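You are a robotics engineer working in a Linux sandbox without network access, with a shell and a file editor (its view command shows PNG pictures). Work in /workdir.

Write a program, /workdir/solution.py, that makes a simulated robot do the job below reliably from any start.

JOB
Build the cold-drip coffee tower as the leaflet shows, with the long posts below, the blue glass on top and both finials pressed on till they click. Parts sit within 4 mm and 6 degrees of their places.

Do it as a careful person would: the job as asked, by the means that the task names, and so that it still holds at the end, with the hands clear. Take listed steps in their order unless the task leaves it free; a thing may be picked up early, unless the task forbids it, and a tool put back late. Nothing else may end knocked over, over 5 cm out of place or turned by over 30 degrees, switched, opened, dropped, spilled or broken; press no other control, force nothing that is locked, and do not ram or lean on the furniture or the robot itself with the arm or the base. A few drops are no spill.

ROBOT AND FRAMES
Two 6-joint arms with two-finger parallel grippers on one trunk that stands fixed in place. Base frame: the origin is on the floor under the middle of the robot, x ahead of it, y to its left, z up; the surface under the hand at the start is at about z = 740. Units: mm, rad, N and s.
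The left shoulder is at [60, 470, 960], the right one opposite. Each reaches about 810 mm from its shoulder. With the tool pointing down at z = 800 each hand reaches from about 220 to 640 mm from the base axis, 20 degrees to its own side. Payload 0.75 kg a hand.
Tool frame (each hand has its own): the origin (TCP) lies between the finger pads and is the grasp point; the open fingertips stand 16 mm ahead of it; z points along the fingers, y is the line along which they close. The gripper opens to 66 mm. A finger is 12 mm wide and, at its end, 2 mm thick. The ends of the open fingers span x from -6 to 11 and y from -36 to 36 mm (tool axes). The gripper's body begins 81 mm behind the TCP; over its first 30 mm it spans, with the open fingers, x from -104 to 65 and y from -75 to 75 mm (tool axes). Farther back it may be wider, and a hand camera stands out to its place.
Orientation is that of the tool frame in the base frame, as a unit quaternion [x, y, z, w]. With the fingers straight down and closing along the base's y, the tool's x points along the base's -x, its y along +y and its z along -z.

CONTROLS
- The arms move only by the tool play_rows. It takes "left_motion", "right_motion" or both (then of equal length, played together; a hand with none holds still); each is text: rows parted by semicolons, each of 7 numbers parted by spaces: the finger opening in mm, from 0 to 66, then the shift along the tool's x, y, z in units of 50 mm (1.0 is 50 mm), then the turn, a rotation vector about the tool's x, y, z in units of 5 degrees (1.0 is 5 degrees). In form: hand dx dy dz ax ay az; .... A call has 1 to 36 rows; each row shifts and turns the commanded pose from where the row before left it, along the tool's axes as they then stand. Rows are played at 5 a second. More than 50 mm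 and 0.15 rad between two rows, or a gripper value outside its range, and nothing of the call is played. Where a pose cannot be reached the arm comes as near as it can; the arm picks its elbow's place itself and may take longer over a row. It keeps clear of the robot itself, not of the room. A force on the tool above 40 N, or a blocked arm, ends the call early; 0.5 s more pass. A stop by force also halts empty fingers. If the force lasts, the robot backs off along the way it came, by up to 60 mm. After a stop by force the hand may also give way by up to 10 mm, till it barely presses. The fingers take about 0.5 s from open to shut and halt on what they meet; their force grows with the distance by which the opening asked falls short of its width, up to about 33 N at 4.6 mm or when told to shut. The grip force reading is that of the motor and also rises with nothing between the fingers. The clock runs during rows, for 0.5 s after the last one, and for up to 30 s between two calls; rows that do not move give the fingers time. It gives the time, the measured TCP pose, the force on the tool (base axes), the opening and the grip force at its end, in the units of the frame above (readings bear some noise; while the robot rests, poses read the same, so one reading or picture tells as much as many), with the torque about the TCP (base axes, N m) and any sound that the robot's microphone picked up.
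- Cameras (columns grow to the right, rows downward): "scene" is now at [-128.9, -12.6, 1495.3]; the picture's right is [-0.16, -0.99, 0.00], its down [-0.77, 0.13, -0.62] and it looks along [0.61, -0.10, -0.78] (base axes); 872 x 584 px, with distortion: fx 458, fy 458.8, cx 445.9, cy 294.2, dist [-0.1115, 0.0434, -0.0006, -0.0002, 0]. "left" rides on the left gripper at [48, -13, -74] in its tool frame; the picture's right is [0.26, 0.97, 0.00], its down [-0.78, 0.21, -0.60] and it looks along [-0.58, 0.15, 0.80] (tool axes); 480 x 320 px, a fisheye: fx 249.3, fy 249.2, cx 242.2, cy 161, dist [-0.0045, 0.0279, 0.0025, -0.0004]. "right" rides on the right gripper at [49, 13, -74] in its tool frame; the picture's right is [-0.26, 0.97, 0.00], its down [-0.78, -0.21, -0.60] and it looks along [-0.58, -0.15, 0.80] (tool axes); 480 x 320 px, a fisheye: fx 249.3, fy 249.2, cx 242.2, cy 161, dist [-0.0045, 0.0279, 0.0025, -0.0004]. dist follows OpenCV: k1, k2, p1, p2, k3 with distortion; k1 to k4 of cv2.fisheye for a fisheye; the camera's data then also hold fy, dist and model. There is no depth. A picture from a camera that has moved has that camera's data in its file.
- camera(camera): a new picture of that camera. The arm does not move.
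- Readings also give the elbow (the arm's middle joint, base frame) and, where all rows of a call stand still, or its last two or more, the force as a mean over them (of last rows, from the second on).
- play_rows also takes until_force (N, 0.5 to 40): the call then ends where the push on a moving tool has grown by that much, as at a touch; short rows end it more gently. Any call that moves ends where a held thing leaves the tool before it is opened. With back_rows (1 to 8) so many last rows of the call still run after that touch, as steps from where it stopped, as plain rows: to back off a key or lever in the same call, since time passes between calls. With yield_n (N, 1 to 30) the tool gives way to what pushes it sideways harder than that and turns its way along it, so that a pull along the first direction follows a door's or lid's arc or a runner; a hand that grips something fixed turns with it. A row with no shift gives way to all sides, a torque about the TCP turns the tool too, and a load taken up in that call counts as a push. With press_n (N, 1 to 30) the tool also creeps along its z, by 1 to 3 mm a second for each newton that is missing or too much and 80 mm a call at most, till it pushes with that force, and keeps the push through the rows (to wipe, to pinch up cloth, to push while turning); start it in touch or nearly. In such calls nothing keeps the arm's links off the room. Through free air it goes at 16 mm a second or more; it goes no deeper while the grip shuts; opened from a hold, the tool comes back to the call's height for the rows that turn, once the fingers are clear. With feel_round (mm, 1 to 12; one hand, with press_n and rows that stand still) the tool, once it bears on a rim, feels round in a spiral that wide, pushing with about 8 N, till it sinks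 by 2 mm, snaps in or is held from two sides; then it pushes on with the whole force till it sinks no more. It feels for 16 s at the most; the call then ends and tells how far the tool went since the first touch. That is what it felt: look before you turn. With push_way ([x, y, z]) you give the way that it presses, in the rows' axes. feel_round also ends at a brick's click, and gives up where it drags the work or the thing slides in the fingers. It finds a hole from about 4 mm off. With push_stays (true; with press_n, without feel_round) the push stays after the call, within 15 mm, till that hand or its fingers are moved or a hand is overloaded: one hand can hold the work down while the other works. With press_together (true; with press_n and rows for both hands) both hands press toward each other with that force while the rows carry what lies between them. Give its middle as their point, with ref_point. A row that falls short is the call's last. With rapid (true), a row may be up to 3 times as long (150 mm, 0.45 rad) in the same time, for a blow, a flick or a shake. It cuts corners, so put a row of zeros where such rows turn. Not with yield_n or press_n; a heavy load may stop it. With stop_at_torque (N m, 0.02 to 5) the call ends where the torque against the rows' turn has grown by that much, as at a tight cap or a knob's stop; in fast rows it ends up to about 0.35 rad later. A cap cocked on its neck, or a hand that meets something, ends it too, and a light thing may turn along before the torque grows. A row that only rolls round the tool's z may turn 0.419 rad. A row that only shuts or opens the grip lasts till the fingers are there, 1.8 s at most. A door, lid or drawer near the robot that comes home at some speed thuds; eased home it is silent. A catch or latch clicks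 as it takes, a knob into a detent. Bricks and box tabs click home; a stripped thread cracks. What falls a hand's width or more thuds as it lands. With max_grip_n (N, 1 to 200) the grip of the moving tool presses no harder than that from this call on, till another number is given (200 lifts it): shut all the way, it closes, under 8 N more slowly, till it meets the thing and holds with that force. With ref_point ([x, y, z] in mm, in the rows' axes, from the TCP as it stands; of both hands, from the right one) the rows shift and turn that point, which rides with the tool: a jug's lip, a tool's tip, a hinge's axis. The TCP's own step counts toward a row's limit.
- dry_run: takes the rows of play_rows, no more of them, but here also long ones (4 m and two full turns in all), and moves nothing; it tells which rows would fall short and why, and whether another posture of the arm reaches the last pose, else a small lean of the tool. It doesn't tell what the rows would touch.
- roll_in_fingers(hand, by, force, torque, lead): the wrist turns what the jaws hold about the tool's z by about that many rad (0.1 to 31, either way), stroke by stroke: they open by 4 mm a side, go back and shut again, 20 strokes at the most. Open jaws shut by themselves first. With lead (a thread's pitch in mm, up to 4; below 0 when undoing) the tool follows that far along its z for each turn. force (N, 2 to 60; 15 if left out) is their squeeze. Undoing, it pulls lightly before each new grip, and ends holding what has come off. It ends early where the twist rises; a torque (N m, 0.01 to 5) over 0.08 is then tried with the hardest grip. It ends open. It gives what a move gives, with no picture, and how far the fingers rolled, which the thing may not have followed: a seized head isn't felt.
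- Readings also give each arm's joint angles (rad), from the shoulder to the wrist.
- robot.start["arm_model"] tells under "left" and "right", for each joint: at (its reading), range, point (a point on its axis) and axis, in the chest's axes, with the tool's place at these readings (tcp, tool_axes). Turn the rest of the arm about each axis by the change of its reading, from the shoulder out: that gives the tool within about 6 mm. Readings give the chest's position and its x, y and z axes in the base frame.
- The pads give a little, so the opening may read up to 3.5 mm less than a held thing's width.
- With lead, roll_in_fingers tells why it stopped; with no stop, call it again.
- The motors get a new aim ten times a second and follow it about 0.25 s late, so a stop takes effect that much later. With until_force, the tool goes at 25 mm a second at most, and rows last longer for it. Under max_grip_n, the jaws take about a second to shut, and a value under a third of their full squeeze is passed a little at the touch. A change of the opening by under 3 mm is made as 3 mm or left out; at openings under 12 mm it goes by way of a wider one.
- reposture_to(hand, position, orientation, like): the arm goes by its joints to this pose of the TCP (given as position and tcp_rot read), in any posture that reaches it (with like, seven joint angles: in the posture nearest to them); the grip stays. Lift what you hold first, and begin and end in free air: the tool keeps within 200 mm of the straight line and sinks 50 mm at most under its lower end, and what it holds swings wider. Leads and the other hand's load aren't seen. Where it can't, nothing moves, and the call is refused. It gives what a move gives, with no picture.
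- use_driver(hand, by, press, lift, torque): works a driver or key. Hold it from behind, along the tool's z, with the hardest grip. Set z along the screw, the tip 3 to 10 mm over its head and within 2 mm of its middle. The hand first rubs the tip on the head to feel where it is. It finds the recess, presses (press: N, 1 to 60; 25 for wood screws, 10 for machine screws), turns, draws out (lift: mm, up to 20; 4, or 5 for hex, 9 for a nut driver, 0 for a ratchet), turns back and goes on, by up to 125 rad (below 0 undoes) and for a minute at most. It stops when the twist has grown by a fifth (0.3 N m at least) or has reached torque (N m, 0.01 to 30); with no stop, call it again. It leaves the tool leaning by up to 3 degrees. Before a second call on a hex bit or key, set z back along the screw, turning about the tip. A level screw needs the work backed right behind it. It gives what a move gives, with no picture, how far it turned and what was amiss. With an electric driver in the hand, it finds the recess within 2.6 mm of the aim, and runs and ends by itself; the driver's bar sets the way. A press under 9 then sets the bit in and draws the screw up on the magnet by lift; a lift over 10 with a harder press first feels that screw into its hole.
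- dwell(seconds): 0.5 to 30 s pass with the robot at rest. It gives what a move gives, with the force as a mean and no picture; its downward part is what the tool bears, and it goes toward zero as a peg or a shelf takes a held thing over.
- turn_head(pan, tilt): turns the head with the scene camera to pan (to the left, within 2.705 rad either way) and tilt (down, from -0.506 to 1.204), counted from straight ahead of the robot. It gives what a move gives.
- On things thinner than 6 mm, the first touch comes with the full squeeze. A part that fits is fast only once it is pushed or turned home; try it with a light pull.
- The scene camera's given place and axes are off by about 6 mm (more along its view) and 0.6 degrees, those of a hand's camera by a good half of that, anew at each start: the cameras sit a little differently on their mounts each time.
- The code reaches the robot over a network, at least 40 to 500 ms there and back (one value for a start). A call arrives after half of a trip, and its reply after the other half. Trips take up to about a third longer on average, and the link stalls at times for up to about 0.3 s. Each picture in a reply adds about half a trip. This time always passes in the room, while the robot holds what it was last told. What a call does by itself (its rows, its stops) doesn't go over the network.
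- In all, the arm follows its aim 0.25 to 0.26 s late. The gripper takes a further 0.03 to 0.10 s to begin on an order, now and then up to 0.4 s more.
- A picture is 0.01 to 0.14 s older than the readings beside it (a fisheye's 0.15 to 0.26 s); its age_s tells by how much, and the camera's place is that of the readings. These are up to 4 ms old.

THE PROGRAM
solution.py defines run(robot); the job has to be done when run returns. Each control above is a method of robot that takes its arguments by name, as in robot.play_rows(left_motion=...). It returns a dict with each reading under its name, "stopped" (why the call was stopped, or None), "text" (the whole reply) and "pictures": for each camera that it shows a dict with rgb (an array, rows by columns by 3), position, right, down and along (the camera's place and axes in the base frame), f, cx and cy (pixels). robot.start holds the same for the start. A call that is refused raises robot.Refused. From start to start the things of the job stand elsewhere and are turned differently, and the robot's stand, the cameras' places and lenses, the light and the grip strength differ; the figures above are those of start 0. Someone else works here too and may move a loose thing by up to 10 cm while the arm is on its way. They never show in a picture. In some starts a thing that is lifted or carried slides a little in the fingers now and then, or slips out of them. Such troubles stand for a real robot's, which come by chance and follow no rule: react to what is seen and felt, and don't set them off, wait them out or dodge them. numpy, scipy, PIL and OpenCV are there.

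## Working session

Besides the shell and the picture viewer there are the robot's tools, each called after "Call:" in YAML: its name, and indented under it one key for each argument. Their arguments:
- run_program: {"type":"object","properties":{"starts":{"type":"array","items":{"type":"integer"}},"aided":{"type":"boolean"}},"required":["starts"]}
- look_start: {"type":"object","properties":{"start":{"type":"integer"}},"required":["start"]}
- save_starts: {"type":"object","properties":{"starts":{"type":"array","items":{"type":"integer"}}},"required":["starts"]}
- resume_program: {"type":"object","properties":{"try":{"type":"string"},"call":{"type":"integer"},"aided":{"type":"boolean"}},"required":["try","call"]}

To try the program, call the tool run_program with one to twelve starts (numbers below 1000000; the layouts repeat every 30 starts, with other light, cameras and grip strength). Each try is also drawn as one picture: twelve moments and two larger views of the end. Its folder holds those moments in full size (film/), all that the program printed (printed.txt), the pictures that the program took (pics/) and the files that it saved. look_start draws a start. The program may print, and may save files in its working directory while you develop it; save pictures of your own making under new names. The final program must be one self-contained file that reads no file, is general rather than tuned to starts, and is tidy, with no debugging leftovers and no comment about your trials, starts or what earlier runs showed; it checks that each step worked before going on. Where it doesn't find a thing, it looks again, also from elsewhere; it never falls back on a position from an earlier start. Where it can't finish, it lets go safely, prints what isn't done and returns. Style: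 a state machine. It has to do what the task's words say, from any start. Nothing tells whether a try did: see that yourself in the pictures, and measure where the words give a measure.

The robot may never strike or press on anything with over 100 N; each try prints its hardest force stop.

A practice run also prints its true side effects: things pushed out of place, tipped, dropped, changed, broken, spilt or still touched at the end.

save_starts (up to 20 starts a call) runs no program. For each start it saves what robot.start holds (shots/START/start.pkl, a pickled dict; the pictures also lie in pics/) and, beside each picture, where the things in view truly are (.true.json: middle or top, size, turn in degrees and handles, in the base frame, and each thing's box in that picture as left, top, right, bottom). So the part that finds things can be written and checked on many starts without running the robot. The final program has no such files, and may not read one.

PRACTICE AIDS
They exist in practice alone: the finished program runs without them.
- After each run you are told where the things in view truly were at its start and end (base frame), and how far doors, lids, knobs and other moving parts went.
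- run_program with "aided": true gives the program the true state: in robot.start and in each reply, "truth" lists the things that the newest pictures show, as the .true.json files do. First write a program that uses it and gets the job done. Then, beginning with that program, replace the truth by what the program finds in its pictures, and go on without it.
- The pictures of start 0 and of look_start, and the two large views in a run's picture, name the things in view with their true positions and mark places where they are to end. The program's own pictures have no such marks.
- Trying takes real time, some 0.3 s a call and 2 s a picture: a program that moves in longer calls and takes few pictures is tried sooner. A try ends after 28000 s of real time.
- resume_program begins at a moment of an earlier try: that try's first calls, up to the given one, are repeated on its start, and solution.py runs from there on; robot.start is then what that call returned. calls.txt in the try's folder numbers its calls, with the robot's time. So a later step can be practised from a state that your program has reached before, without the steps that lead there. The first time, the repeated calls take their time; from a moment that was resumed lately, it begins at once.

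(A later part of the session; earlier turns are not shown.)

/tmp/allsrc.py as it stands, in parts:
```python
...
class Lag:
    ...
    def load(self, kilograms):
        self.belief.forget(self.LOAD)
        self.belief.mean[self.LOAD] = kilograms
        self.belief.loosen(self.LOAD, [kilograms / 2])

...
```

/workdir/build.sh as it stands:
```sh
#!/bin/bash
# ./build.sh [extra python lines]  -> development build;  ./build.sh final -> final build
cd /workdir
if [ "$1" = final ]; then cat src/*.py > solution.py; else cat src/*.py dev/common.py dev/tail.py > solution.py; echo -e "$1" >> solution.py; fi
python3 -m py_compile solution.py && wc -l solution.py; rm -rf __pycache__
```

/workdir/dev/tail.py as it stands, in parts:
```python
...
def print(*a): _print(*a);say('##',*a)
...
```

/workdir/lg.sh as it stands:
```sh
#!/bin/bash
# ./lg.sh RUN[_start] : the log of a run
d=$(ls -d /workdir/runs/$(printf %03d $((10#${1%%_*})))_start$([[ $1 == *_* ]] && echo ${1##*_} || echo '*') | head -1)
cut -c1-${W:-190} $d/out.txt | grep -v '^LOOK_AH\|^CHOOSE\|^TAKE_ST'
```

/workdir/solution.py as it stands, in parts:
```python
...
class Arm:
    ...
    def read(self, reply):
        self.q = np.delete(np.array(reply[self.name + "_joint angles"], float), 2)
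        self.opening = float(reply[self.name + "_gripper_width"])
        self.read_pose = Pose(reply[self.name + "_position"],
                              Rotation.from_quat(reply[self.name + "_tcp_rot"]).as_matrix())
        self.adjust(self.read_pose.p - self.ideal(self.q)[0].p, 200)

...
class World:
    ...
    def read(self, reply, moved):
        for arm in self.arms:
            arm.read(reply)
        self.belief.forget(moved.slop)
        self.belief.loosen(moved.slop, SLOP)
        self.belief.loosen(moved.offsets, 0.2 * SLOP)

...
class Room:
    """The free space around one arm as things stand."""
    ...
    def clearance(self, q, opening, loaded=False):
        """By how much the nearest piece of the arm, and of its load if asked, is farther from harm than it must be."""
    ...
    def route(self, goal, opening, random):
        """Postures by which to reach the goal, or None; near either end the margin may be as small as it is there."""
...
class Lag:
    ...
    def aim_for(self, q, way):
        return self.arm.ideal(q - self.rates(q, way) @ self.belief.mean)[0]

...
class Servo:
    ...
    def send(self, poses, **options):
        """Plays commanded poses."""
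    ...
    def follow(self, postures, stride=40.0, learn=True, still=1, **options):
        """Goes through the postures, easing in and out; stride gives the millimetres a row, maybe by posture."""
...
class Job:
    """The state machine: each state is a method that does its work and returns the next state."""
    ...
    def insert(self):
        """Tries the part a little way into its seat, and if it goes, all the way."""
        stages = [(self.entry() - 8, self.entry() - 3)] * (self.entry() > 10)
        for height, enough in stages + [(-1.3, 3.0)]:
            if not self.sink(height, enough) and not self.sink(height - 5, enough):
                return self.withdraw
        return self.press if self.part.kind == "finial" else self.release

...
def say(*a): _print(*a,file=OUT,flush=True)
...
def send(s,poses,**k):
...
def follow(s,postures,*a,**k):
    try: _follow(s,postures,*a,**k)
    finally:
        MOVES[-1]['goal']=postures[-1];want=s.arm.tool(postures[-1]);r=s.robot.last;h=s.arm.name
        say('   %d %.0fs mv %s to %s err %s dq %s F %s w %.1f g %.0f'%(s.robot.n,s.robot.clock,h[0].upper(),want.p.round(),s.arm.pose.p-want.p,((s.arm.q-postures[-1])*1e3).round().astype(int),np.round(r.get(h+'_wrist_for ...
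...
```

```bash
cd /workdir && cat dev/t39.py && cat dev/tail.py && cat dev/common.py && sed -n 300,352p src/60_job.py
```

```text
from rp import *
np.set_printoptions(precision=2,suppress=True,linewidth=200)
def path(arm,m):
    q=m['q0'];out=[]
    for p,R in m['poses']:
        arm.belief.mean[:]=0;r=arm.joints(Pose(p,R),q)
        out.append(r);q=q if r is None else r
    return out
if __name__=='__main__':
  for r,n in (('56_77',342),('56_80',77)):
    d=rundir(r);j=Job(Dummy(pickle.load(open(d+'/dump/start.pkl','rb'))));M=pickle.load(open(d+'/dump/moves.pkl','rb'))
    m=[m for m in M if m['n']==n][0];arm=[a for a in j.world.arms if a.name==m['arm']][0]
    print(r,'q0',m['q0'],'end',m['q'],'goal',m['goal'])
    for i,(q,(p,R)) in enumerate(zip(path(arm,m),m['poses'])): print('  ',i+1,p.round(),q)

# ======== development only
import pickle,time,os,traceback
np.set_printoptions(precision=1,suppress=True,linewidth=200)
OUT=open('out.txt','w')
def say(*a): _print(*a,file=OUT,flush=True)
_print=print
def print(*a): _print(*a);say('##',*a)
class Proxy:
    def __init__(s,robot):
        s.robot=robot;s.start=robot.start;s.Refused=robot.Refused;s.n=0;s.truth=None;s.clock=0;s.last=None
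    def __getattr__(s,name):
        def call(**k):
            r=getattr(s.robot,name)(**k);s.n+=1
            if r.get('truth') is not None: s.truth=r['truth']
            s.clock=r.get('clock',s.clock)
            if name!='camera': s.last=r
            ex={a:v for a,v in r.items() if not a.startswith(('left_','right_','chest','head','text','truth','pictures','clock','stops so','taken')) and 'allow' not in a and v is not None}
            if ex: say('   extra',s.n,ex)
            return r
        return call
def state_of(j):
    w=j.world;B=w.parts+w.arms;ix=lambda b:None if b is None else B.index(b);pr=lambda p:None if p is None else (p.p,p.R)
    return dict(mean=w.belief.mean.copy(),cov=w.belief.cov.copy(),parts=[(pr(p.anchor),ix(p.carrier)) for p in w.parts],
        arms=[(a.q,a.opening,ix(a.held),a.calibrated,pr(a.camera.mount),a.camera.white) for a in w.arms],told=[(pr(a.camera.told),a.camera.count) for a in w.arms],head=(pr(w.head.given),w.head.white),doubted=[p.doubted for p in w.parts],clicked=[ix(p) for p in j.tower.clicked],more=(j.setbacks,j.tries,None,[v.heard for v in j.servos.values()]),trace=[p.trace for p in w.parts],searched=[(ix(v.part),v.spot,v.sight) for v in j.searched],
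        built=[ix(p) for p in j.tower.built],servos=[(pr(v.aim),v.grip,v.way,(v.lag.belief.mean.copy(),v.lag.belief.cov.copy())) for v in j.servos.values()],
        job=(ix(j.part),ix(j.arm),j.hold and (HOLDS[j.part.kind]+FALLEN_HOLDS.get(j.part.kind,[])).index(j.hold),pr(j.stop),pr(j.spin),j.side))
def restore(j,S):
    w=j.world;B=w.parts+w.arms;ob=lambda i:None if i is None else B[i];po=lambda p:None if p is None else Pose(*p)
    w.belief.mean,w.belief.cov=S['mean'].copy(),S['cov'].copy()
    for p,(a,c) in zip(w.parts,S['parts']): p.anchor,p.carrier=po(a),ob(c)
    for a,(q,o,h,c,m,wh) in zip(w.arms,S['arms']): a.q,a.opening,a.held,a.calibrated,a.camera.mount,a.camera.white=q,o,ob(h),c,po(m),wh
    w.head.given,w.head.white=po(S['head'][0]),S['head'][1];j.tower.built=[ob(i) for i in S['built']]
    for v,(a,g,way,lead) in zip(j.servos.values(),S['servos']): v.aim,v.grip,v.way,(v.lag.belief.mean,v.lag.belief.cov)=po(a),g,way,lead
    p,a,h,st,sp,j.side=S['job'];j.part,j.arm,j.stop,j.spin=ob(p),ob(a),po(st),po(sp);j.hold=None if h is None else (HOLDS[j.part.kind]+FALLEN_HOLDS.get(j.part.kind,[]))[h]
    for v in j.servos.values(): b=v.lag.belief;b.mean,b.cov=b.mean[:20].copy(),b.cov[:20,:20].copy()
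    for a,(t,c) in zip(w.arms,S.get('told',[])): a.camera.told,a.camera.count=po(t),c
    for p,d in zip(w.parts,S.get('doubted',[])): p.doubted=d
    j.tower.clicked={ob(i) for i in S.get('clicked',[])}
    if 'more' in S:
        j.setbacks,j.tries,_,H=S['more']
        for v,h in zip(j.servos.values(),H): v.heard=h
    for p,t in zip(w.parts,S.get('trace',[])): p.trace=t
    j.searched=[Visit(ob(v[0]),v[1],v[-1]) for v in S.get('searched',[])]
    if 'backdrop' in S: w.backdrop,w.bare_table=S['backdrop'],S['bare'];w.beyond=cKDTree(S.get('beyond',S['backdrop']))
def keep(name,obj):
    os.makedirs('dump',exist_ok=True);pickle.dump(obj,open('dump/'+name+'.pkl','wb'))
STATES='survey take_stock comb look_ahead choose approach grasp carry set_down align insert withdraw press tamp release inspect recover regain finish give_up'.split()
_follow=Servo.follow
MOVES=[];DROP={};STATE=[''];DROPS={}
_send=Servo.send
def send(s,poses,**k):
    q0=s.arm.q.copy();a0=s.aim
    try:
        d=DROP.get('armed')
        if d and s.arm.held and len(poses)>3 and (d[0]=='carry')==(STATE[0]=='carry') and STATE[0] in('grasp','carry'):
            DROP['armed']=None;i=1+int(d[1]*(min(len(poses),12)-3));p=s.arm.held;w=s.arm.opening
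            rows=[];aim=s.aim
            for n,pose in enumerate(poses[:i+2]+poses[i+1:i+2]*2):
                st=aim.inverse()*pose;aim=pose;rows.append(' '.join('%.4f'%v for v in (0 if n<i else min(66,w+12),*st.p/50,*turn_vector(st.R)/(5*DEGREE))))
            r=s.robot.play_rows(**{s.arm.name+'_motion':';'.join(rows)});s.aim=aim;s.world.read(r,s.arm);s.grip=0;_send(s,[aim]*2);s.way*=0
            say('## INJECTED DROP of',p.kind,'from',p.pose.p);DROP['show']=p.kind
            raise Trouble('injected drop')
        _send(s,poses,**k)
    finally: MOVES.append(dict(n=s.robot.n,arm=s.arm.name,q0=q0,q=s.arm.q.copy(),aim0=(a0.p,a0.R),poses=[(p.p,p.R) for p in poses],way=s.way.copy(),held=s.arm.held and s.arm.held.kind,opt=k,F=s.robot.last.get(s.arm.name+'_wrist_force'),T=s.robot.last.get(s.arm.name+'_wrist_torque')))
Servo.send=send
def follow(s,postures,*a,**k):
    try: _follow(s,postures,*a,**k)
    finally:
        MOVES[-1]['goal']=postures[-1];want=s.arm.tool(postures[-1]);r=s.robot.last;h=s.arm.name
        say('   %d %.0fs mv %s to %s err %s dq %s F %s w %.1f g %.0f'%(s.robot.n,s.robot.clock,h[0].upper(),want.p.round(),s.arm.pose.p-want.p,((s.arm.q-postures[-1])*1e3).round().astype(int),np.round(r.get(h+'_wrist_force',0)).astype(int),s.arm.opening,r.get(h+'_grip_force',0)))
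Servo.follow=follow
_seek=World.seek
def seek(w,part,view,cam,share,sig):
    p0=part.pose;r=_seek(w,part,view,cam,share,sig);t=p0.twist_to(part.pose)
    if r>share: say('      seek %s %d -> %d moved %s turned %.1f'%(part.kind,100*share,100*r,t[:3],np.degrees(length(t[3:]))))
    return r
World.seek=seek
_find=World.find
def find(w,part,view,cam,share,fallen):
    if cam.name=='scene' and part.kind in BLIND and not part.known and (part.kind not in('bridge','finial') or sum(p.known for p in w.parts if p.kind==part.kind)): return share
    was=part.known and part.pose.p;t0=time.process_time();r=_find(w,part,view,cam,share,fallen)
    if w.bare_table is not None: say('      find',part.kind,cam.name,'fallen',fallen,'was',was,'%d -> %d'%(100*share,100*r),r>share and (part.pose.p,round(np.degrees(part.pose.lean))),'cpu %.1f'%(time.process_time()-t0))
    return r
World.find=find
_push=Servo.push;PUSH=[]
def push(s,t,n):
    try: _push(s,t,n)
    finally:
        f=unit(t.R[:,2]*(1,1,0));A=np.array([f,np.cross(UP,f),UP])
        if n and not PUSH: PUSH.append(t.p)
        T=[u for u in s.robot.truth or [] if u['centre'][2]>820 and length(np.array(u['centre'][:2])-t.p[:2])<45]
        if len(PUSH)<2: PUSH.append({u['name']:np.array(u['centre']) for u in T})
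        o=PUSH[0] if len(PUSH)==2 else t.p
        say('   %d push %d'%(s.robot.n,n),'aim',A@(t.p-o),'at',A@(s.arm.pose.p-o),'F',A@s.robot.last[s.arm.name+'_wrist_force'],'w',s.arm.opening,' '.join('%s%s/%d'%(u['name'][0],(A@(u['centre']-PUSH[-1].get(u['name'],0))).round().astype(int),u['tilt']) for u in T))
        if not n: PUSH.clear()
Servo.push=push
class Dev(Job):
    def __init__(s,robot):
        super().__init__(robot)
        for n in STATES+[n for n in MORE if hasattr(s,n)]:
            if hasattr(s,n): setattr(s,n,s.wrap(n,getattr(s,n)))
    def wrap(s,n,f):
        def g():
            if len(s.tower.built)>=STOP_AT and n=='take_stock': return None
            if STOP_AT==0.5 and n=='look_ahead':
                T=s.robot.truth;print('found',[(p.kind[:5],p.middle.round().astype(int).tolist()) for p in s.world.parts[6:]]);return None
            info='';STATE[0]=n
            if n=='grasp' and len(s.tower.built) in DROPS and s.part.kind==s.tower.kind: DROP['armed']=DROPS.pop(len(s.tower.built))
            if n=='approach': info='%s %s pitch %.0f w %.0f side %s stop %s at %s'%(s.part.kind,s.arm.name,np.degrees(np.arccos(-s.hold.tool.R[2,2])),s.hold.width,s.side,s.stop and s.stop.p,s.part.pose.p)
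            say('%s [%d] call %d t %.0f real %.0f %s'%(n.upper(),len(s.tower.built),s.robot.n,s.robot.clock,time.time()-T0,info))
            keep('s%03d_%s'%(s.robot.n,n),dict(state_of(s),backdrop=s.world.backdrop,bare=s.world.bare_table,beyond=s.world.beyond.data))
            r=f()
            if n=='survey':
                for a in s.world.arms: say('  ',a.name,'offsets',s.world.belief.mean[a.offsets]*1e3,'pad',a.pad)
                say('  ',[(p.kind[:5],p.pose.p[:2].round().tolist()) if p.known else p.kind for p in s.world.parts])
            if n=='inspect' and s.part.known: say('   seated',s.part.kind,s.part.local.p-s.tower_place.p,'lean %.1f'%np.degrees(s.part.local.lean))
            return r
        return g
    def let_go(s,*a,**k):
        s.tower_place=s.tower.place(s.side or 0);return super().let_go(*a,**k)
    def snap(s,cam):
        S=state_of(s);v=super().snap(cam);keep('v%03d'%s.robot.n,dict(S,cam=cam.name,truth=s.robot.truth));return v
    def look(s,cam,*a,**k):
        v,sh=super().look(cam,*a,**k);n=s.robot.n;p=s.part;t=''
        if p is not None and p.known:
            t='%s %d'%(p.kind[:5],100*sh.get(p,-.01))
            if p.carrier in s.world.arms and s.spin is not None and len(s.tower.built)<13:
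                g=s.goal();M=p.motion()-s.world.base.motion();M=lever(-p.pose.p)@M;sg=np.sqrt(np.diag(M@s.world.belief.cov@M.T))
                t+=' off %s (%.1f) sig %s lean %.1f inhand %s'%(p.pose.p-g.p,offset_of(p,p.pose,g)[0],sg[:3],np.degrees(p.pose.lean),(p.local*s.hold.tool).p if p.kind=='bridge' else p.local.out((0,0,STYLES[p.kind].height))-s.arm.pad)
            T=[u for u in s.robot.truth or [] if NAMES.get(u['name'])==p.kind]
            if T:
                c=p.pose.out(p.shape.middle);u=min(T,key=lambda u:length(u['centre']-c));t+=' | err %s tilt %s'%(c-u['centre'],u['tilt'])
        if DROP.get('show') and cam.name=='scene': kind=DROP.pop('show');say('## rest',[(u['centre'],u['tilt']) for u in s.robot.truth or [] if NAMES.get(u['name'])==kind])
        bad={b:x for b,x in sh.items() if x<.6}
        say('   %d look %s %s | mean %d of %d %s'%(n,cam.name[0].upper(),t,100*np.mean(list(sh.values()) or [0]),len(sh),fmt(bad)))
        if OVERLAYS: os.makedirs('ov',exist_ok=True);cv2.imwrite('ov/%03d.jpg'%n,overlay(s.world,v,cam,1 if cam.name=='scene' else 2,str(n)),[1,88])
        return v,sh
FRESH=False;BLIND=();NDROPS=0;SEED=0;DROPSTEPS=range(13);MORE=[];STOP_AT=99;OVERLAYS=True;RESUME=None;T0=time.time()
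def run(robot):
    try:
        p=Proxy(robot)
        if RESUME:
            d,name=RESUME;p.start=pickle.load(open('/workdir/runs/%s/dump/start.pkl'%d,'rb'));j=Dev(p);p.n=int(name[1:4]);restore(j,pickle.load(open('/workdir/runs/%s/dump/%s.pkl'%(d,name),'rb')))
            j.survey=getattr(j,name[5:]);j.tower_place=j.tower.place(j.side or 0)
            if FRESH:
                for a,v in j.servos.items():
                    off=a.read_pose if 0 else a.ideal(a.q)[0];a.read(robot.start);v.aim=a.read_pose*off.inverse()*v.aim;v.lag.doubt_aim(anyhow(3,0.01));j.world.read(robot.start,a)
            if j.arm and j.arm.held and j.stance(): j.busy=j.stance().postures
        else: j=Dev(p)
        if NDROPS and not RESUME:
            R=np.random.default_rng(int(abs(p.start['left_position'][0]*10+p.start['right_position'][1]*1000))+SEED)
            for i in R.choice(DROPSTEPS,NDROPS,replace=False): DROPS[int(i)]=('carry' if R.random()<.7 else 'grasp',R.random())
            say('## drops',DROPS)
        keep('start',p.start);j.run()
    except Exception: say(traceback.format_exc());raise
    finally: keep('moves',MOVES)
    say('END real %.0f'%(time.time()-T0),os.getcwd(),os.path.exists('/workdir/src'))
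np.set_printoptions(precision=2,suppress=True,linewidth=200)
NAMES={'iron tower base':'base','long post':'long post','short post':'short post','wooden bridge':'bridge','small carafe':'carafe','amber brewing glass':'amber glass','stemmed filter':'filter','blue water glass':'blue glass','wooden lid':'lid','brass finial':'finial','peg board':'board'}
def overlay(w,view,cam,sc=2,text=''):
    o=w.outlines(view,cam,w.bodies());res,q=o.search(view,2) if len(o.owner) else ([],[])
    im=cv2.resize(np.clip(255*(view.rgb[...,::-1]/255)**.8,0,255).astype(np.uint8),None,fx=sc,fy=sc,interpolation=cv2.INTER_CUBIC)
    for i,p in enumerate(o.pixels):
        c=(0,255,0) if abs(res[i])<1.1 and q[i]>.2 else (0,0,255)
        cv2.circle(im,tuple(np.rint(((p+.5)*sc-.5)*4).astype(int)),3,c,-1,cv2.LINE_AA,2)
    if cam.name!='scene': im=im[::-1,::-1].copy()
    cv2.putText(im,text,(3,14),0,.5,(255,0,255),1)
    return im
def fmt(sh): return ' '.join('%s:%d'%(b.kind[:5].replace(' ',''),v*100) for b,v in sh.items())

Pose.yaw=property(lambda s:float(np.arctan2(s.R[1,0],s.R[0,0])))
        return self.insert

    def insert(self):
        """Tries the part a little way into its seat, and if it goes, all the way."""
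        stages = [(self.entry() - 8, self.entry() - 3)] * (self.entry() > 10)
        for height, enough in stages + [(-1.3, 3.0)]:
            if not self.sink(height, enough) and not self.sink(height - 5, enough):
                return self.withdraw
        return self.press if self.part.kind == "finial" else self.release

    def withdraw(self):
        """Lifts a part that has not gone in, for another try; after two the other hand watches from elsewhere."""
        self.tries += 1
        if self.tries % 4 == 0:
            raise Trouble(f"the {self.part.kind} does not go in")
        self.servos[self.arm].line(self.arm.pose.shifted(
            (self.entry() + HOVER - self.offset()[1]) * UP), stride=6, learn=False)
        self.jostle()
        if self.tries % 2 == 0:
            observer = self.world.other(self.arm)
            self.post(observer, observer.camera.pose.p)
        return self.align

    def press(self):
        """Presses the held finial down until it clicks, or slides in the fingers."""
        self.bear_down(self.arm.pose, (12, 19, 25, 31, 36))
        return self.release

    def release(self):
        self.let_go(self.tower.place(self.side) * self.spin, COCKED if self.part.kind == "carafe" else SEATED,
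                    self.world.base)
        self.tries = 0
        return self.inspect if self.tower.fast(self.part) else self.tamp

    def tamp(self):
        """Presses a finial that has not clicked with the ends of both fingers, each time a little elsewhere."""
        part, arm, servo = self.part, self.arm, self.servos[self.arm]
        if self.find_near(part, arm.camera, ASTRAY) < AGREES or not self.tower.seats(part, self.side):
            return self.inspect
        axes, servo.grip = arm.pose.R, STRADDLE
        nail = NAIL + (1.2 * ((self.tries + 1) % 3 - 1), arm.pad[1], 0)
        for rise in (12, 0):
            touch = Pose(part.pose.out(part.shape.high * UP) - axes @ nail, axes)
            servo.line(touch.shifted(rise * UP), stride=3 + 0.6 * rise, learn=rise > 0, still=2)
            for watcher in self.world.arms * (rise > 0):
                self.look(watcher.camera)
        self.bear_down(touch, (10, 18, 25, 31, 37, 43))
        self.let_go(part.local, SEATED, self.world.base)
        self.tries += 1
        return self.inspect if self.tower.fast(part) or self.tries == 6 else self.tamp

    def inspect(self):
        """Checks with the hands' cameras that the part is home."""
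```

```bash
cd /workdir && cat src/40_bodies.py && ls runs | tail -30
```

```text
# ---------------------------------------------------------------- what is believed about arms, cameras and parts

class Belief:
    """One Gaussian over the errors of the arms, the cameras and the parts' poses; each owns a slot of it."""

    def __init__(self):
        self.mean, self.cov = np.zeros(0), np.zeros((0, 0))

    def slot(self, sigmas):
        first = len(self.mean)
        self.mean = np.r_[self.mean, np.zeros(len(sigmas))]
        self.cov = block_diag(self.cov, np.diag(np.square(sigmas)))
        return slice(first, len(self.mean))

    def forget(self, slot):
        self.mean[slot] = self.cov[slot] = self.cov[:, slot] = 0

    def loosen(self, slot, sigmas, axes=None):
        root = np.diag(sigmas) if axes is None else axes * sigmas
        self.cov[slot, slot] += root @ root.T

    def columns(self, slot, block):
        matrix = np.zeros((6, len(self.mean)))
        matrix[:, slot] = block
        return matrix


class Part:
    """A part whose pose is kept relative to its carrier: another part, an arm, or nothing (the table)."""

    def __init__(self, kind, belief):
        self.kind, self.shape, self.belief = kind, SHAPES[kind], belief
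        self.slot = belief.slot(np.zeros(6))
        self.anchor = self.carrier = None
        self.doubted = True          # a hand's camera has yet to see it where it is believed to be
        self.trace = np.array([225.0, -60.0, TABLE])        # where it was last surely seen, or the deck would hide it

    @property
    def known(self):
        return self.anchor is not None and (self.carrier is None or self.carrier.known)

    @property
    def local(self):
        return self.anchor.nudged(self.belief.mean[self.slot])

    @property
    def pose(self):
        return self.carrier.pose * self.local if self.carrier else self.local

    @property
    def middle(self):
        return self.pose.out(self.shape.middle)

    def doubt(self):
        if not self.doubted:
            self.doubted, self.trace = True, np.r_[self.middle[:2], TABLE]

    def forget(self):
        self.doubt()
        self.anchor = self.carrier = None

    def put(self, pose, sigmas, carrier=None):
        """Believes the part to be at this pose in the carrier's frame."""
        self.anchor, self.carrier = pose, carrier
        self.belief.forget(self.slot)
        self.loosen(sigmas)

    def loosen(self, sigmas):
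        """Allows for a shift and turn along the carrier's axes; a held part turns about the pads."""
        pivot = PAD - self.local.p if isinstance(self.carrier, Arm) else np.zeros(3)
        self.belief.loosen(self.slot, sigmas, lever(pivot))

    def motion(self):
        """How the part moves with each number of the belief."""
        if not self.carrier:
            return self.belief.columns(self.slot, lever(self.pose.p))
        return self.carrier.motion() + self.belief.columns(self.slot, lever(self.pose.p, self.carrier.pose.R))


class Finger:
    kind = "finger"

    def __init__(self, arm, side):
        self.arm, self.side, self.shape, self.slot = arm, side, FINGERS[side], None

    @property
    def pose(self):
        return self.arm.pose * Pose((0, self.side * self.arm.opening / 2 + self.arm.pad[1], 0))

    def motion(self):
        return self.arm.motion() + self.arm.belief.columns(self.arm.jaw, np.r_[self.arm.pose.R[:, 1], 0, 0, 0][:, None])


class HeadCamera:
    name = "scene"

    def __init__(self, belief):
        self.belief = belief
        self.slot = belief.slot([4, 4, 7, 0.008, 0.008, 0.008])
        self.given = self.white = None

    def register(self, view):
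        self.given = view.given

    @property
    def pose(self):
        return self.given * Pose().nudged(self.belief.mean[self.slot])

    def motion(self):
        return self.belief.columns(self.slot, lever(self.pose.p, self.given.R))


class HandCamera:
    def __init__(self, arm, picture):
        self.arm, self.name, self.belief, self.slot = arm, arm.name, arm.belief, arm.slot
        self.mount = arm.ideal(arm.q)[0].inverse() * View(picture).given
        self.error = self.belief.slot([3.2, 3.2, 3.2, 0.005, 0.005, 0.005])
        self.told, self.count = self.mount, 0        # the mount as the pictures tell it on average
        self.white = None

    def register(self, view):
        """Follows the joints' creep since the last reading, which the picture's own pose tells."""
        tool = self.arm.ideal(self.arm.q)[0]
        self.count += 1
        self.told = self.told.nudged(self.told.twist_to(tool.inverse() * view.given) / self.count)
        self.arm.adjust(tool.twist_to(view.given * self.told.inverse()), 30)

    @property
    def local(self):
        return self.mount.nudged(self.belief.mean[self.error])

    @property
    def pose(self):
        return self.arm.pose * self.local

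    def motion(self):
        return self.arm.motion() + self.belief.columns(self.error, lever(self.pose.p, self.arm.pose.R))


PAD = np.array([2.5, 0.0, 6.0])       # middle of the pads in the tool frame
NAIL = np.array([9.6, 0.0, 15.3])     # the corner of the fingers' ends that is lowest when the hand leans
WIDE = 66.0
UPPER_ARM = np.array([59.55, 0.0, 300.0])
FOREARM, HAND = 300.0, 199.7
LIMITS = np.array([[-3.0, -1.75, 0.42, -3.0, -1.75, -3.0], [3.0, 1.2, 2.9, 3.0, 2.1, 3.0]])
SLOP = np.full(6, 0.0007)
TURN_LEVER = np.array([1, 1, 1, 500, 500, 500])       # weighs the turn of a twist against its shift

# Balls that cover the hand (x, y, z, radius in the tool frame), and a finger from its pad outward.
HAND_BALLS = np.array([(0, 0, -122, 38), (0, 0, -160, 36), (0, 0, -200, 44), (-87, 0, -122, 33), (-50, 0, -135, 24),
                       (55, 13, -84, 14), (38, 13, -92, 12)]
                      + [(x, y, -92, 20) for x in (-12, 19) for y in (-60, -30, 0, 30, 60)], float)
FINGER_BALLS = np.array([(3.4, 1, 11, 5), (2.5, 4, 1, 8.5), (1, 7, -12, 12.5), (6, 13, -30, 14), (-10, 10, -30, 12),
                         (15, 16, -50, 16), (-12, 15, -52, 18), (0, 18, -70, 22)], float)
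LINK_RADII = np.array([50, 40, 38, 42, 55, 42, 36, 40, 46], float)


class Arm:
    """An arm's joints as read, and the model that tells where its hand truly is."""

    known = True

    def __init__(self, name, belief, start):
        self.name, self.belief = name, belief
        self.side = -1 if name == "left" else 1
        self.shoulder = np.array([60.0, -470.0 * self.side, 960.0])
        self.stand = belief.slot([2.5, 2.5, 2, 0.004, 0.004, 0.003])
        self.offsets = belief.slot([0.012, 0.009, 0.009, 0.035, 0.022, 0.03])
        self.slop = belief.slot(SLOP)
        self.slot = slice(self.stand.start, self.slop.stop)
        self.jaw = belief.slot([0.7])
        self.q = self.opening = self.read_pose = None
        self.read(start)
        self.fingers = [Finger(self, side) for side in (-1, 1)]
        self.camera = HandCamera(self, start["pictures"][name])
        self.held = None
        self.calibrated = False

    def read(self, reply):
        self.q = np.delete(np.array(reply[self.name + "_joint angles"], float), 2)
        self.opening = float(reply[self.name + "_gripper_width"])
        self.read_pose = Pose(reply[self.name + "_position"],
                              Rotation.from_quat(reply[self.name + "_tcp_rot"]).as_matrix())
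        self.adjust(self.read_pose.p - self.ideal(self.q)[0].p, 200)

    def adjust(self, twist, damping):
        """Corrects the joints' readings so that the tool makes this small shift, or shift and turn."""
        scale = TURN_LEVER[:len(twist)]
        rates = self.jacobian(self.q)[:len(twist)] * scale[:, None]
        self.q = self.q + np.linalg.solve(rates.T @ rates + damping ** 2 * np.eye(6), rates.T @ (twist * scale))

    def jacobian(self, q):
        tool, points, axes = self.ideal(q)
        return np.c_[np.cross(axes, tool.p - points), axes].T

    def ideal(self, q):
        """The tool's pose in a faultless arm, with a point on each joint's axis and that axis."""
        s = self.side
        upper = about_z(s * q[0]) @ about_y(q[1])
        fore = upper @ about_y(q[2])
        wrist = fore @ about_z(s * q[3]) @ about_y(q[4])
        elbow = self.shoulder + upper @ UPPER_ARM
        centre = elbow + FOREARM * fore[:, 2]
        return (Pose(centre + HAND * wrist[:, 2], wrist @ about_z(s * q[5])),
                np.array([self.shoulder, self.shoulder, elbow, centre, centre, centre]),
                np.array([s * UP, upper[:, 1], upper[:, 1], s * fore[:, 2], wrist[:, 1], s * wrist[:, 2]]))

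    def errors(self):
        mean = self.belief.mean
        stand = Pose(self.shoulder).nudged(mean[self.stand]) * Pose(-self.shoulder)
        return stand, mean[self.offsets] + mean[self.slop]

    def tool(self, q):
        stand, offsets = self.errors()
        return stand * self.ideal(q + offsets)[0]

    def joints(self, pose, near=None):
        """The readings at which the tool truly has this pose, or None if it is out of reach."""
        stand, offsets = self.errors()
        pose = stand.inverse() * pose
        x, y, z = pose.p - HAND * pose.R[:, 2] - self.shoulder
        far, upper = length((x, y, z)), length(UPPER_ARM)
        if not 50 < far < upper + FOREARM:
            return None
        crook, bearing = np.arctan2(UPPER_ARM[0], UPPER_ARM[2]), np.arctan2(y, x)
        lift = np.arctan2(np.hypot(x, y), z) - np.arccos((far ** 2 + upper ** 2 - FOREARM ** 2) / (2 * far * upper))
        bend = np.arccos((far ** 2 - upper ** 2 - FOREARM ** 2) / (2 * upper * FOREARM))
        m = (about_z(bearing) @ about_y(lift + bend)).T @ pose.R
        wrist = np.array([self.side * np.arctan2(m[1, 2], m[0, 2]), np.arccos(np.clip(m[2, 2], -1, 1)),
                          self.side * np.arctan2(m[2, 1], -m[2, 0])])
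        if abs(wrap(wrist[0] - (0 if near is None else near[3]))) > np.pi / 2:
            wrist = wrap(wrist * (1, -1, 1) + (np.pi, 0, np.pi))
        q = np.r_[self.side * bearing, lift - crook, bend + crook, wrist] - offsets
        return q if (LIMITS[0] < q).all() and (q < LIMITS[1]).all() else None

    @property
    def pose(self):
        return self.tool(self.q)

    @property
    def pad(self):
        return PAD + (0, self.belief.mean[self.jaw][0], 0)

    def bearing(self, point):
        return float(np.arctan2(point[1] - self.shoulder[1], point[0] - self.shoulder[0]))

    def motion(self):
        _, points, axes = self.ideal(self.q + self.errors()[1])
        turns = np.c_[np.cross(points, axes), axes].T
        return self.belief.columns(self.slot, np.c_[lever(self.shoulder), turns, turns])

    def balls(self, q, opening):
        """Balls (x, y, z, radius) that cover the links, then the hand, then the fingers."""
        stand, offsets = self.errors()
        tool, points, _ = self.ideal(q + offsets)
        links = np.vstack([np.linspace(points[1], points[2], 5), np.linspace(points[2], points[3], 6)[1:-1]])
        local = np.vstack([HAND_BALLS * (1, self.side, 1, 1)]
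                          + [(FINGER_BALLS + (0, opening / 2, 0, 0)) * (1, side, 1, 1) for side in (-1, 1)])
        return np.c_[stand.out(np.vstack([links, tool.out(local[:, :3])])), np.r_[LINK_RADII, local[:, 3]]]
049_start62
049_start63
049_start64
049_start65
049_start66
049_start67
049_start68
049_start69
049_start70
049_start73
050_start73
051_start74
051_start75
051_start76
051_start77
051_start78
051_start79
051_start80
051_start81
051_start82
051_start83
051_start84
051_start85
052_start82
053_start82
054_start82
055_start82
056_start77
056_start78
056_start80
```

```bash
cd /workdir/dev && export OMP_NUM_THREADS=1 && cat > t40.py <<'E'
from rp import *
import glob
np.set_printoptions(precision=2,suppress=True,linewidth=200)
for d in sorted(glob.glob('/workdir/runs/04[5-9]_*')+glob.glob('/workdir/runs/05*')):
    try: M=pickle.load(open(d+'/dump/moves.pkl','rb'))
    except Exception: continue
    for m in M:
        if 'goal' in m and (m['q0'][4]*m['goal'][4]<0):
            e=np.abs(m['q']-m['goal']).max()
            print(d[-12:],m['n'],m['arm'][0],m['held'],m['q0'][3:],'->',m['goal'][3:],'err %.3f'%e,'<<<<' if e>.05 else '')
E
python3 t40.py > /tmp/t40.txt; wc -l /tmp/t40.txt; grep -c '<<<<' /tmp/t40.txt; cut -c1-12 /tmp/t40.txt | sort -u | wc -l; grep '<<<<' /tmp/t40.txt; tail -30 /tmp/t40.txt; python3 t39.py | head -60
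```

```text
196 /tmp/t40.txt
3
29
/047_start46 371 r lid [ 0.02 -0.37  0.07] -> [0.12 0.75 0.02] err 0.828 <<<<
/056_start77 342 r None [-0.01  0.97  0.04] -> [ 0.31 -0.37 -0.18] err 0.540 <<<<
/056_start80 77 r None [ 0.8   0.58 -1.33] -> [-0.01 -0.41  0.  ] err 0.660 <<<<
/056_start77 146 r None [ 0.81  0.43 -1.02] -> [-0.23 -0.37  0.15] err 0.044 
/056_start77 155 r amber glass [-0.2  -0.34  0.14] -> [ 0.01  0.63 -0.01] err 0.021 
/056_start77 171 r None [ 0.02  0.51 -0.04] -> [ 0.23 -0.35 -0.1 ] err 0.034 
/056_start77 181 r filter [ 0.13 -0.37 -0.04] -> [-0.01  0.87  0.  ] err 0.024 
/056_start77 342 r None [-0.01  0.97  0.04] -> [ 0.31 -0.37 -0.18] err 0.540 <<<<
/056_start77 346 r None [ 0.82  0.01 -0.72] -> [ 0.31 -0.37 -0.18] err 0.020 
/056_start77 356 r blue glass [ 0.41 -0.29 -0.29] -> [0.01 0.62 0.  ] err 0.008 
/056_start78 35 l None [-0.04  1.51 -0.04] -> [-1.02 -0.36  0.63] err 0.017 
/056_start78 49 l None [-1.   -0.37  0.61] -> [-0.01  0.68 -0.11] err 0.012 
/056_start78 85 r None [ 0.59  0.35 -0.86] -> [-0.78 -0.57  0.47] err 0.005 
/056_start78 111 r None [-0.78 -0.57  0.47] -> [-0.1   0.84  0.09] err 0.016 
/056_start78 157 r None [ 0.97  0.63 -1.44] -> [-0.14 -0.41  0.09] err 0.008 
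/056_start78 167 r filter [-0.14 -0.45  0.09] -> [-0.1   0.7   0.07] err 0.015 
/056_start78 334 r None [ 0.22  0.85 -0.43] -> [ 0.05 -0.45 -0.03] err 0.020 
/056_start78 344 r blue glass [ 0.07 -0.36 -0.06] -> [ 0.11  0.51 -0.18] err 0.014 
/056_start80 28 l None [ 0.07  1.5  -0.1 ] -> [ 0.06 -0.38 -0.02] err 0.006 
/056_start80 50 l long post [-0.42 -0.28  0.36] -> [ 0.51  0.48 -0.55] err 0.022 
/056_start80 77 r None [ 0.8   0.58 -1.33] -> [-0.01 -0.41  0.  ] err 0.660 <<<<
/056_start80 80 r None [ 0.46  0.01 -0.66] -> [-0.01 -0.41  0.  ] err 0.027 
/056_start80 104 r None [ 0.01 -0.42 -0.02] -> [ 0.16  0.76 -0.69] err 0.007 
/056_start80 164 r filter [-0.12  1.6  -0.14] -> [ 0.01 -1.01  0.01] err 0.009 
/056_start80 172 r None [ 0.04 -1.19  0.01] -> [ 0.22  0.42 -0.41] err 0.011 
/056_start80 197 l None [ 0.92  0.79 -1.26] -> [ 0.04 -0.46 -0.  ] err 0.008 
/056_start80 207 l short post [ 0.04 -0.32 -0.01] -> [ 0.54  0.48 -0.58] err 0.026 
/056_start80 278 r None [-0.57  1.07  1.08] -> [-0.1  -0.53  0.05] err 0.015 
/056_start80 287 r finial [-0.11 -0.45  0.07] -> [ 0.03  0.5  -0.07] err 0.009 
/056_start80 346 r None [-0.04  1.59  0.02] -> [ 0.11 -0.47 -0.06] err 0.006 
/056_start80 356 r blue glass [ 0.13 -0.42 -0.08] -> [ 0.12  0.5  -0.18] err 0.006 
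/056_start80 378 r None [ 0.19  0.41 -0.26] -> [ 0.45 -0.49 -0.17] err 0.008 
/056_start80 388 r lid [ 0.33 -0.51 -0.11] -> [-0.07  0.88  0.06] err 0.008 
56_77 q0 [ 0.89  0.46  1.16 -0.01  0.97  0.04] end [ 0.53  0.2   1.96  0.82  0.   -0.72] goal [ 0.5   0.46  2.1   0.31 -0.37 -0.18]
   1 [ 435.  -14. 1038.] [ 0.87  0.4   1.21  0.07  0.89 -0.04]
   2 [ 442.  -21. 1030.] [ 0.81  0.37  1.34  0.24  0.74 -0.2 ]
   3 [ 456.  -36. 1025.] [ 0.76  0.33  1.46  0.42  0.59 -0.36]
   4 [ 473.  -60. 1018.] [ 0.7   0.29  1.59  0.59  0.44 -0.53]
   5 [ 491.  -91. 1011.] [ 0.65  0.26  1.7   0.75  0.3  -0.67]
   6 [ 506. -126. 1001.] [ 0.61  0.23  1.8   0.89  0.18 -0.8 ]
   7 [ 516. -164.  989.] [ 0.57  0.2   1.88  1.01  0.08 -0.92]
   8 [ 521. -201.  977.] [ 0.53  0.18  1.96  1.12 -0.02 -1.02]
   9 [ 522. -239.  963.] [ 0.5   0.16  2.03  1.22 -0.1  -1.11]
   10 [ 524. -251.  930.] [ 0.5   0.22  2.05  1.09 -0.16 -0.98]
   11 [ 526. -256.  908.] [ 0.5   0.27  2.07  0.92 -0.21 -0.8 ]
   12 [ 527. -257.  887.] [ 0.5   0.32  2.08  0.74 -0.26 -0.62]
   13 [ 527. -255.  867.] [ 0.5   0.38  2.09  0.57 -0.31 -0.45]
   14 [ 523. -251.  847.] [ 0.5   0.43  2.1   0.4  -0.36 -0.27]
   15 [ 521. -247.  837.] [ 0.5   0.46  2.1   0.31 -0.38 -0.18]
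   16 [ 521. -247.  837.] [ 0.5   0.46  2.1   0.31 -0.38 -0.18]
   17 [ 521. -247.  837.] [ 0.5   0.46  2.1   0.31 -0.38 -0.18]
56_80 q0 [ 0.46  0.7   1.45  0.8   0.58 -1.33] end [ 0.68  0.47  1.94  0.46  0.01 -0.66] goal [ 0.82  0.38  2.27 -0.01 -0.41  0.  ]
   1 [ 561. -135.  874.] [ 0.46  0.64  1.43  0.78  0.6  -1.29]
   2 [ 560. -136.  906.] [ 0.46  0.58  1.41  0.71  0.65 -1.2 ]
   3 [ 545. -138.  889.] [ 0.5   0.55  1.51  0.62  0.54 -1.07]
   4 [ 528. -140.  872.] [ 0.55  0.52  1.62  0.52  0.4  -0.9 ]
   5 [ 508. -140.  859.] [ 0.6   0.49  1.74  0.43  0.25 -0.74]
   6 [ 486. -139.  850.] [ 0.65  0.46  1.86  0.33  0.1  -0.57]
   7 [ 460. -137.  844.] [ 0.7   0.43  1.98  0.23 -0.05 -0.41]
   8 [ 431. -132.  842.] [ 0.75  0.4   2.1   0.13 -0.2  -0.24]
   9 [ 397. -127.  841.] [ 0.8   0.37  2.21  0.04 -0.35 -0.08]
   10 [ 378. -125.  842.] [ 0.82  0.35  2.27 -0.01 -0.42  0.01]
   11 [ 378. -125.  842.] [ 0.82  0.35  2.27 -0.01 -0.42  0.01]
   12 [ 378. -125.  842.] [ 0.82  0.35  2.27 -0.01 -0.42  0.01]
```

```bash
cd /workdir && ls runs/056_start77/dump | grep '^s3[34]' ; sed -n 338,348p runs/056_start77/calls.txt | cut -c1-200; W=170 ./lg.sh 56_77 | grep -n -A8 -B6 'call 34[01] ' | head -50; cat dev/probe.py; grep -rn reposture dev/*.py src/*.py | head
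```

```text
s331_press.pkl
s337_release.pkl
s339_inspect.pkl
s340_take_stock.pkl
s341_approach.pkl
s341_choose.pkl
s341_look_ahead.pkl
s342_recover.pkl
s344_take_stock.pkl
s345_approach.pkl
s345_choose.pkl
s345_look_ahead.pkl
338 599.0 s play_rows
339 601.1 s play_rows
340 601.4 s camera
341 602.5 s camera
342 607.9 s play_rows
343 609.0 s play_rows
344 609.1 s camera
345 610.6 s camera
346 615.0 s play_rows
347 615.1 s camera
348 617.4 s play_rows
415-RELEASE [10] call 337 t 598 real 1494 
416-   339 601s mv R to [ 438.  -14. 1025.] err [ 0.3  0.5 -0.8] dq [-2  1  2  7 -5 -6] F [6 8 1] w 39.9 g 0
417-INSPECT [10] call 339 t 601 real 1502 
418-   340 look R finia 93 | err [ 6.4 -3.8  0. ] tilt 0 | mean 91 of 10 
419-   seated finial [-0.2  0.6 -0.8] lean 0.2
420-   341 look S finia 95 | err [ 6.3 -4.1  0.2] tilt 0 | mean 90 of 15 filte:30
421:APPROACH [11] call 341 t 601 real 1509 blue glass right pitch 55 w 58 side 0 stop None at [ 571.9 -247.   740. ]
422-   extra 342 {'right hand out of reach, approached as far as the arm can': "row 9 (row 9: the arm can't take that pose from this posture; short by 40.0 mm and 0.122 rad)"
423-   342 608s mv R to [ 526. -262.  837.] err [  1.6  46.5 129.7] dq [  32 -261 -143  505  378 -540] F [ 6  3 -3] w 65.9 g 0
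424-## trouble: the right arm stopped: right hand out of reach, approached as far as the arm can
425-RECOVER [11] call 342 t 608 real 1516 
426-   344 look S blue  100 | err [ 6. -5.  0.] tilt 0 | mean 89 of 16 filte:30
427-   345 look S blue  100 | err [ 6. -5.  0.] tilt 0 | mean 89 of 16 filte:30
428-APPROACH [11] call 345 t 609 real 1524 blue glass right pitch 55 w 58 side 0 stop None at [ 572. -247.  740.]
429-   346 615s mv R to [ 526. -262.  837.] err [ 5.5 -0.1 10.4] dq [ -5 -11  -3 -17 -20  14] F [2 1 2] w 65.9 g 0
def run(robot):
    r=robot.camera(camera="scene")
    for u in r["truth"]:
        if any(k in u["name"] for k in ("carafe","base","long")): print(u["name"],u["centre"],u["tilt"])
```

```bash
cd /workdir && cat > dev/rep.py <<'E'
def _go(self, arm, goal, opening):
    room = Room(self.world, arm)
    width = arm.opening if arm.held else max(opening, arm.opening)
    way = room.route(goal, width, self.world.random)
    s=self.servos[arm];s.grip=opening
    path=[arm.q]
    for q in way: path.extend(np.linspace(path[-1], q, 2 + int(np.abs(q - path[-1]).max() / 0.03))[1:])
    path=np.array(path);i=np.flatnonzero(np.abs(path[:,4])<0.15)
    stride=lambda q: np.clip(8 + room.clearance(q, width, True), 14, 45)
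    if not len(i): s.follow(way,stride,still=2);return True
    a,b=i[0]-1,i[-1]+1
    s.follow(list(path[1:a+1]),stride,learn=False)
    for k in (b,a,b):
        q=path[k];s.way=np.sign(q-arm.q);aim=s.lag.aim_for(q,s.way)
        t0=self.robot.clock
        r=self.robot.reposture_to(hand=arm.name,position=aim.p.tolist(),orientation=Rotation.from_matrix(aim.R).as_quat().tolist(),like=np.insert(q,2,0).tolist())
        self.world.read(r,arm);s.aim=aim
        say('REPOSTURE',r['text'][:300].replace('\n',' | '),'\n want',q,'got dq',((arm.q-q)*1e3).round(),'aim',aim.p,'read',arm.read_pose.p,'t',self.robot.clock-t0)
        s.send([s.aim]*2);say(' after still: dq',((arm.q-q)*1e3).round())
    s.follow(list(path[b+1:]),stride,still=2)
    raise SystemExit
Job.go=_go
E
./build.sh "RESUME=('056_start77','s341_approach');STOP_AT=12" && cat dev/rep.py >> solution.py
```

```text
2454 solution.py
```

Call:
resume_program:
  try: "056_start77"
  call: 341

```text
start 77: the program ran to its end; ended at 614 s after 8 calls; force stops 0; side effects: none; picture: runs/057_start77/film.png
truly, at the start (base frame, mm): iron tower base middle [508.0, 51.0, 759.0], turned 33.0 degrees; long post middle [467.0, 343.0, 817.0], turned -88.0 degrees; short post middle [471.0, 243.0, 797.0], turned -88.0 degrees; wooden bridge middle [265.0, 229.0, 746.0], turned -86.0 degrees; long post middle [469.0, 293.0, 817.0], turned -88.0 degrees; short post middle [473.0, 193.0, 797.0], turned -88.0 degrees; wooden bridge middle [373.0, 315.0, 746.0], turned -97.0 degrees; small carafe middle [465.0, -156.0, 778.0], turned -92.0 degrees; amber brewing glass middle [438.0, -326.0, 769.0], turned -139.0 degrees; stemmed filter middle [344.0, -277.0, 774.0], turned 132.0 degrees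; blue water glass middle [566.0, -242.0, 780.0], turned -21.0 degrees; wooden lid middle [246.0, 91.0, 755.0], turned -91.0 degrees; brass finial middle [335.0, 67.0, 752.0], turned -11.0 degrees; brass finial middle [337.0, -52.0, 752.0], turned 47.0 degrees; peg board middle [470.0, 268.0, 752.0], turned -88.0 degrees
truly, at the end (base frame, mm): iron tower base middle [508.0, 51.0, 759.0], turned 33.0 degrees; long post middle [566.0, 88.0, 827.0], turned -98.0 degrees; short post middle [566.0, 88.0, 924.0], turned -74.0 degrees; wooden bridge middle [508.0, 52.0, 955.0], turned 32.0 degrees; long post middle [451.0, 15.0, 827.0], turned -116.0 degrees; short post middle [451.0, 15.0, 924.0], turned -96.0 degrees; wooden bridge middle [509.0, 52.0, 871.0], turned -147.0 degrees; small carafe middle [509.0, 51.0, 798.0], turned 14.0 degrees; amber brewing glass middle [508.0, 52.0, 886.0], turned -112.0 degrees; stemmed filter middle [508.0, 52.0, 895.0], turned 153.0 degrees; blue water glass middle [566.0, -242.0, 780.0], turned -21.0 degrees; wooden lid middle [246.0, 91.0, 755.0], turned -91.0 degrees; brass finial middle [451.0, 15.0, 973.0], turned -23.0 degrees; brass finial middle [566.0, 88.0, 973.0], turned 68.0 degrees; coffee tower leaflet middle [745.0, -328.0, 873.0], turned -88.0 degrees; peg board middle [470.0, 268.0, 752.0], turned -87.0 degrees
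```

```bash
cd /workdir && cut -c1-420 runs/057_start77/out.txt; cat runs/057_start77/printed.txt | tail -5; tail -8 runs/057_start77/calls.txt
```

```text
APPROACH [11] call 341 t 0 real 1138 blue glass right pitch 55 w 58 side 0 stop None at [ 571.9 -247.   740. ]
   342 605s mv R to [ 517. -145.  984.] err [-0.9 -1.   0.9] dq [ -1  -5   4 -15   1  19] F [ 6  4 -2] w 65.9 g 0
REPOSTURE clock: 606.4 | left_position: [395.2, 111.4, 1075.9] | left_tcp_rot: [0.509, 0.822, -0.148, 0.21] | left_wrist_force: [1.0, -1.4, 0.0] | left_wrist_torque: [0.04, -0.03, -0.01] | left_gripper_width: 66.0 | left_grip_force: 0.1 | left_joint angles: [0.733, 0.134, 0.0, 1.436, 0.237, 1.105, -0.433] | left_elbow: [134. 
 want [ 0.5  0.2  2.1  1.1 -0.2 -1. ] got dq [ -1.   0.  -2.  34.  -3. -40.] aim [ 524.4 -251.2  940.8] read [ 523.7 -251.3  926.5] t 1.1999999999999318
 after still: dq [ -1.  -2.   0.  24.  -5. -23.]
REPOSTURE clock: 608.6 | left_position: [395.2, 111.5, 1076.0] | left_tcp_rot: [0.509, 0.822, -0.148, 0.21] | left_wrist_force: [1.6, -1.2, 0.2] | left_wrist_torque: [0.0, -0.01, -0.02] | left_gripper_width: 66.0 | left_grip_force: 0.1 | left_joint angles: [0.733, 0.134, 0.0, 1.436, 0.237, 1.105, -0.433] | left_elbow: [134.0 
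 want [ 0.6  0.3  1.8  0.9  0.2 -0.8] got dq [ 1. -2.  2.  6.  1. -5.] aim [ 509.6 -128.6  991.5] read [ 506.2 -131.1  981.6] t 1.2000000000000455
 after still: dq [ 1. -2.  1.  2.  2. -2.]
REPOSTURE clock: 610.9 | left_position: [395.1, 111.5, 1076.0] | left_tcp_rot: [0.509, 0.822, -0.148, 0.21] | left_wrist_force: [0.3, -1.5, -0.2] | left_wrist_torque: [0.03, 0.0, 0.01] | left_gripper_width: 66.0 | left_grip_force: 0.0 | left_joint angles: [0.733, 0.134, 0.0, 1.436, 0.237, 1.105, -0.433] | left_elbow: [134.0, 
 want [ 0.5  0.2  2.1  1.1 -0.2 -1. ] got dq [ -4.   1.  -2.  11.   2. -16.] aim [ 524.4 -251.2  940.8] read [ 524.  -251.1  926.4] t 1.1999999999999318
 after still: dq [ -3.   0.  -1.  13.   0. -18.]
   349 614s mv R to [ 526. -262.  837.] err [-0.6  0.3  1. ] dq [ 2 -2  3  0 -6  0] F [1 0 3] w 65.9 g 0
342 605.2 s play_rows
343 606.4 s reposture_to
344 607.4 s play_rows
345 608.6 s reposture_to
346 609.7 s play_rows
347 610.9 s reposture_to
348 611.9 s play_rows
349 614.2 s play_rows
```

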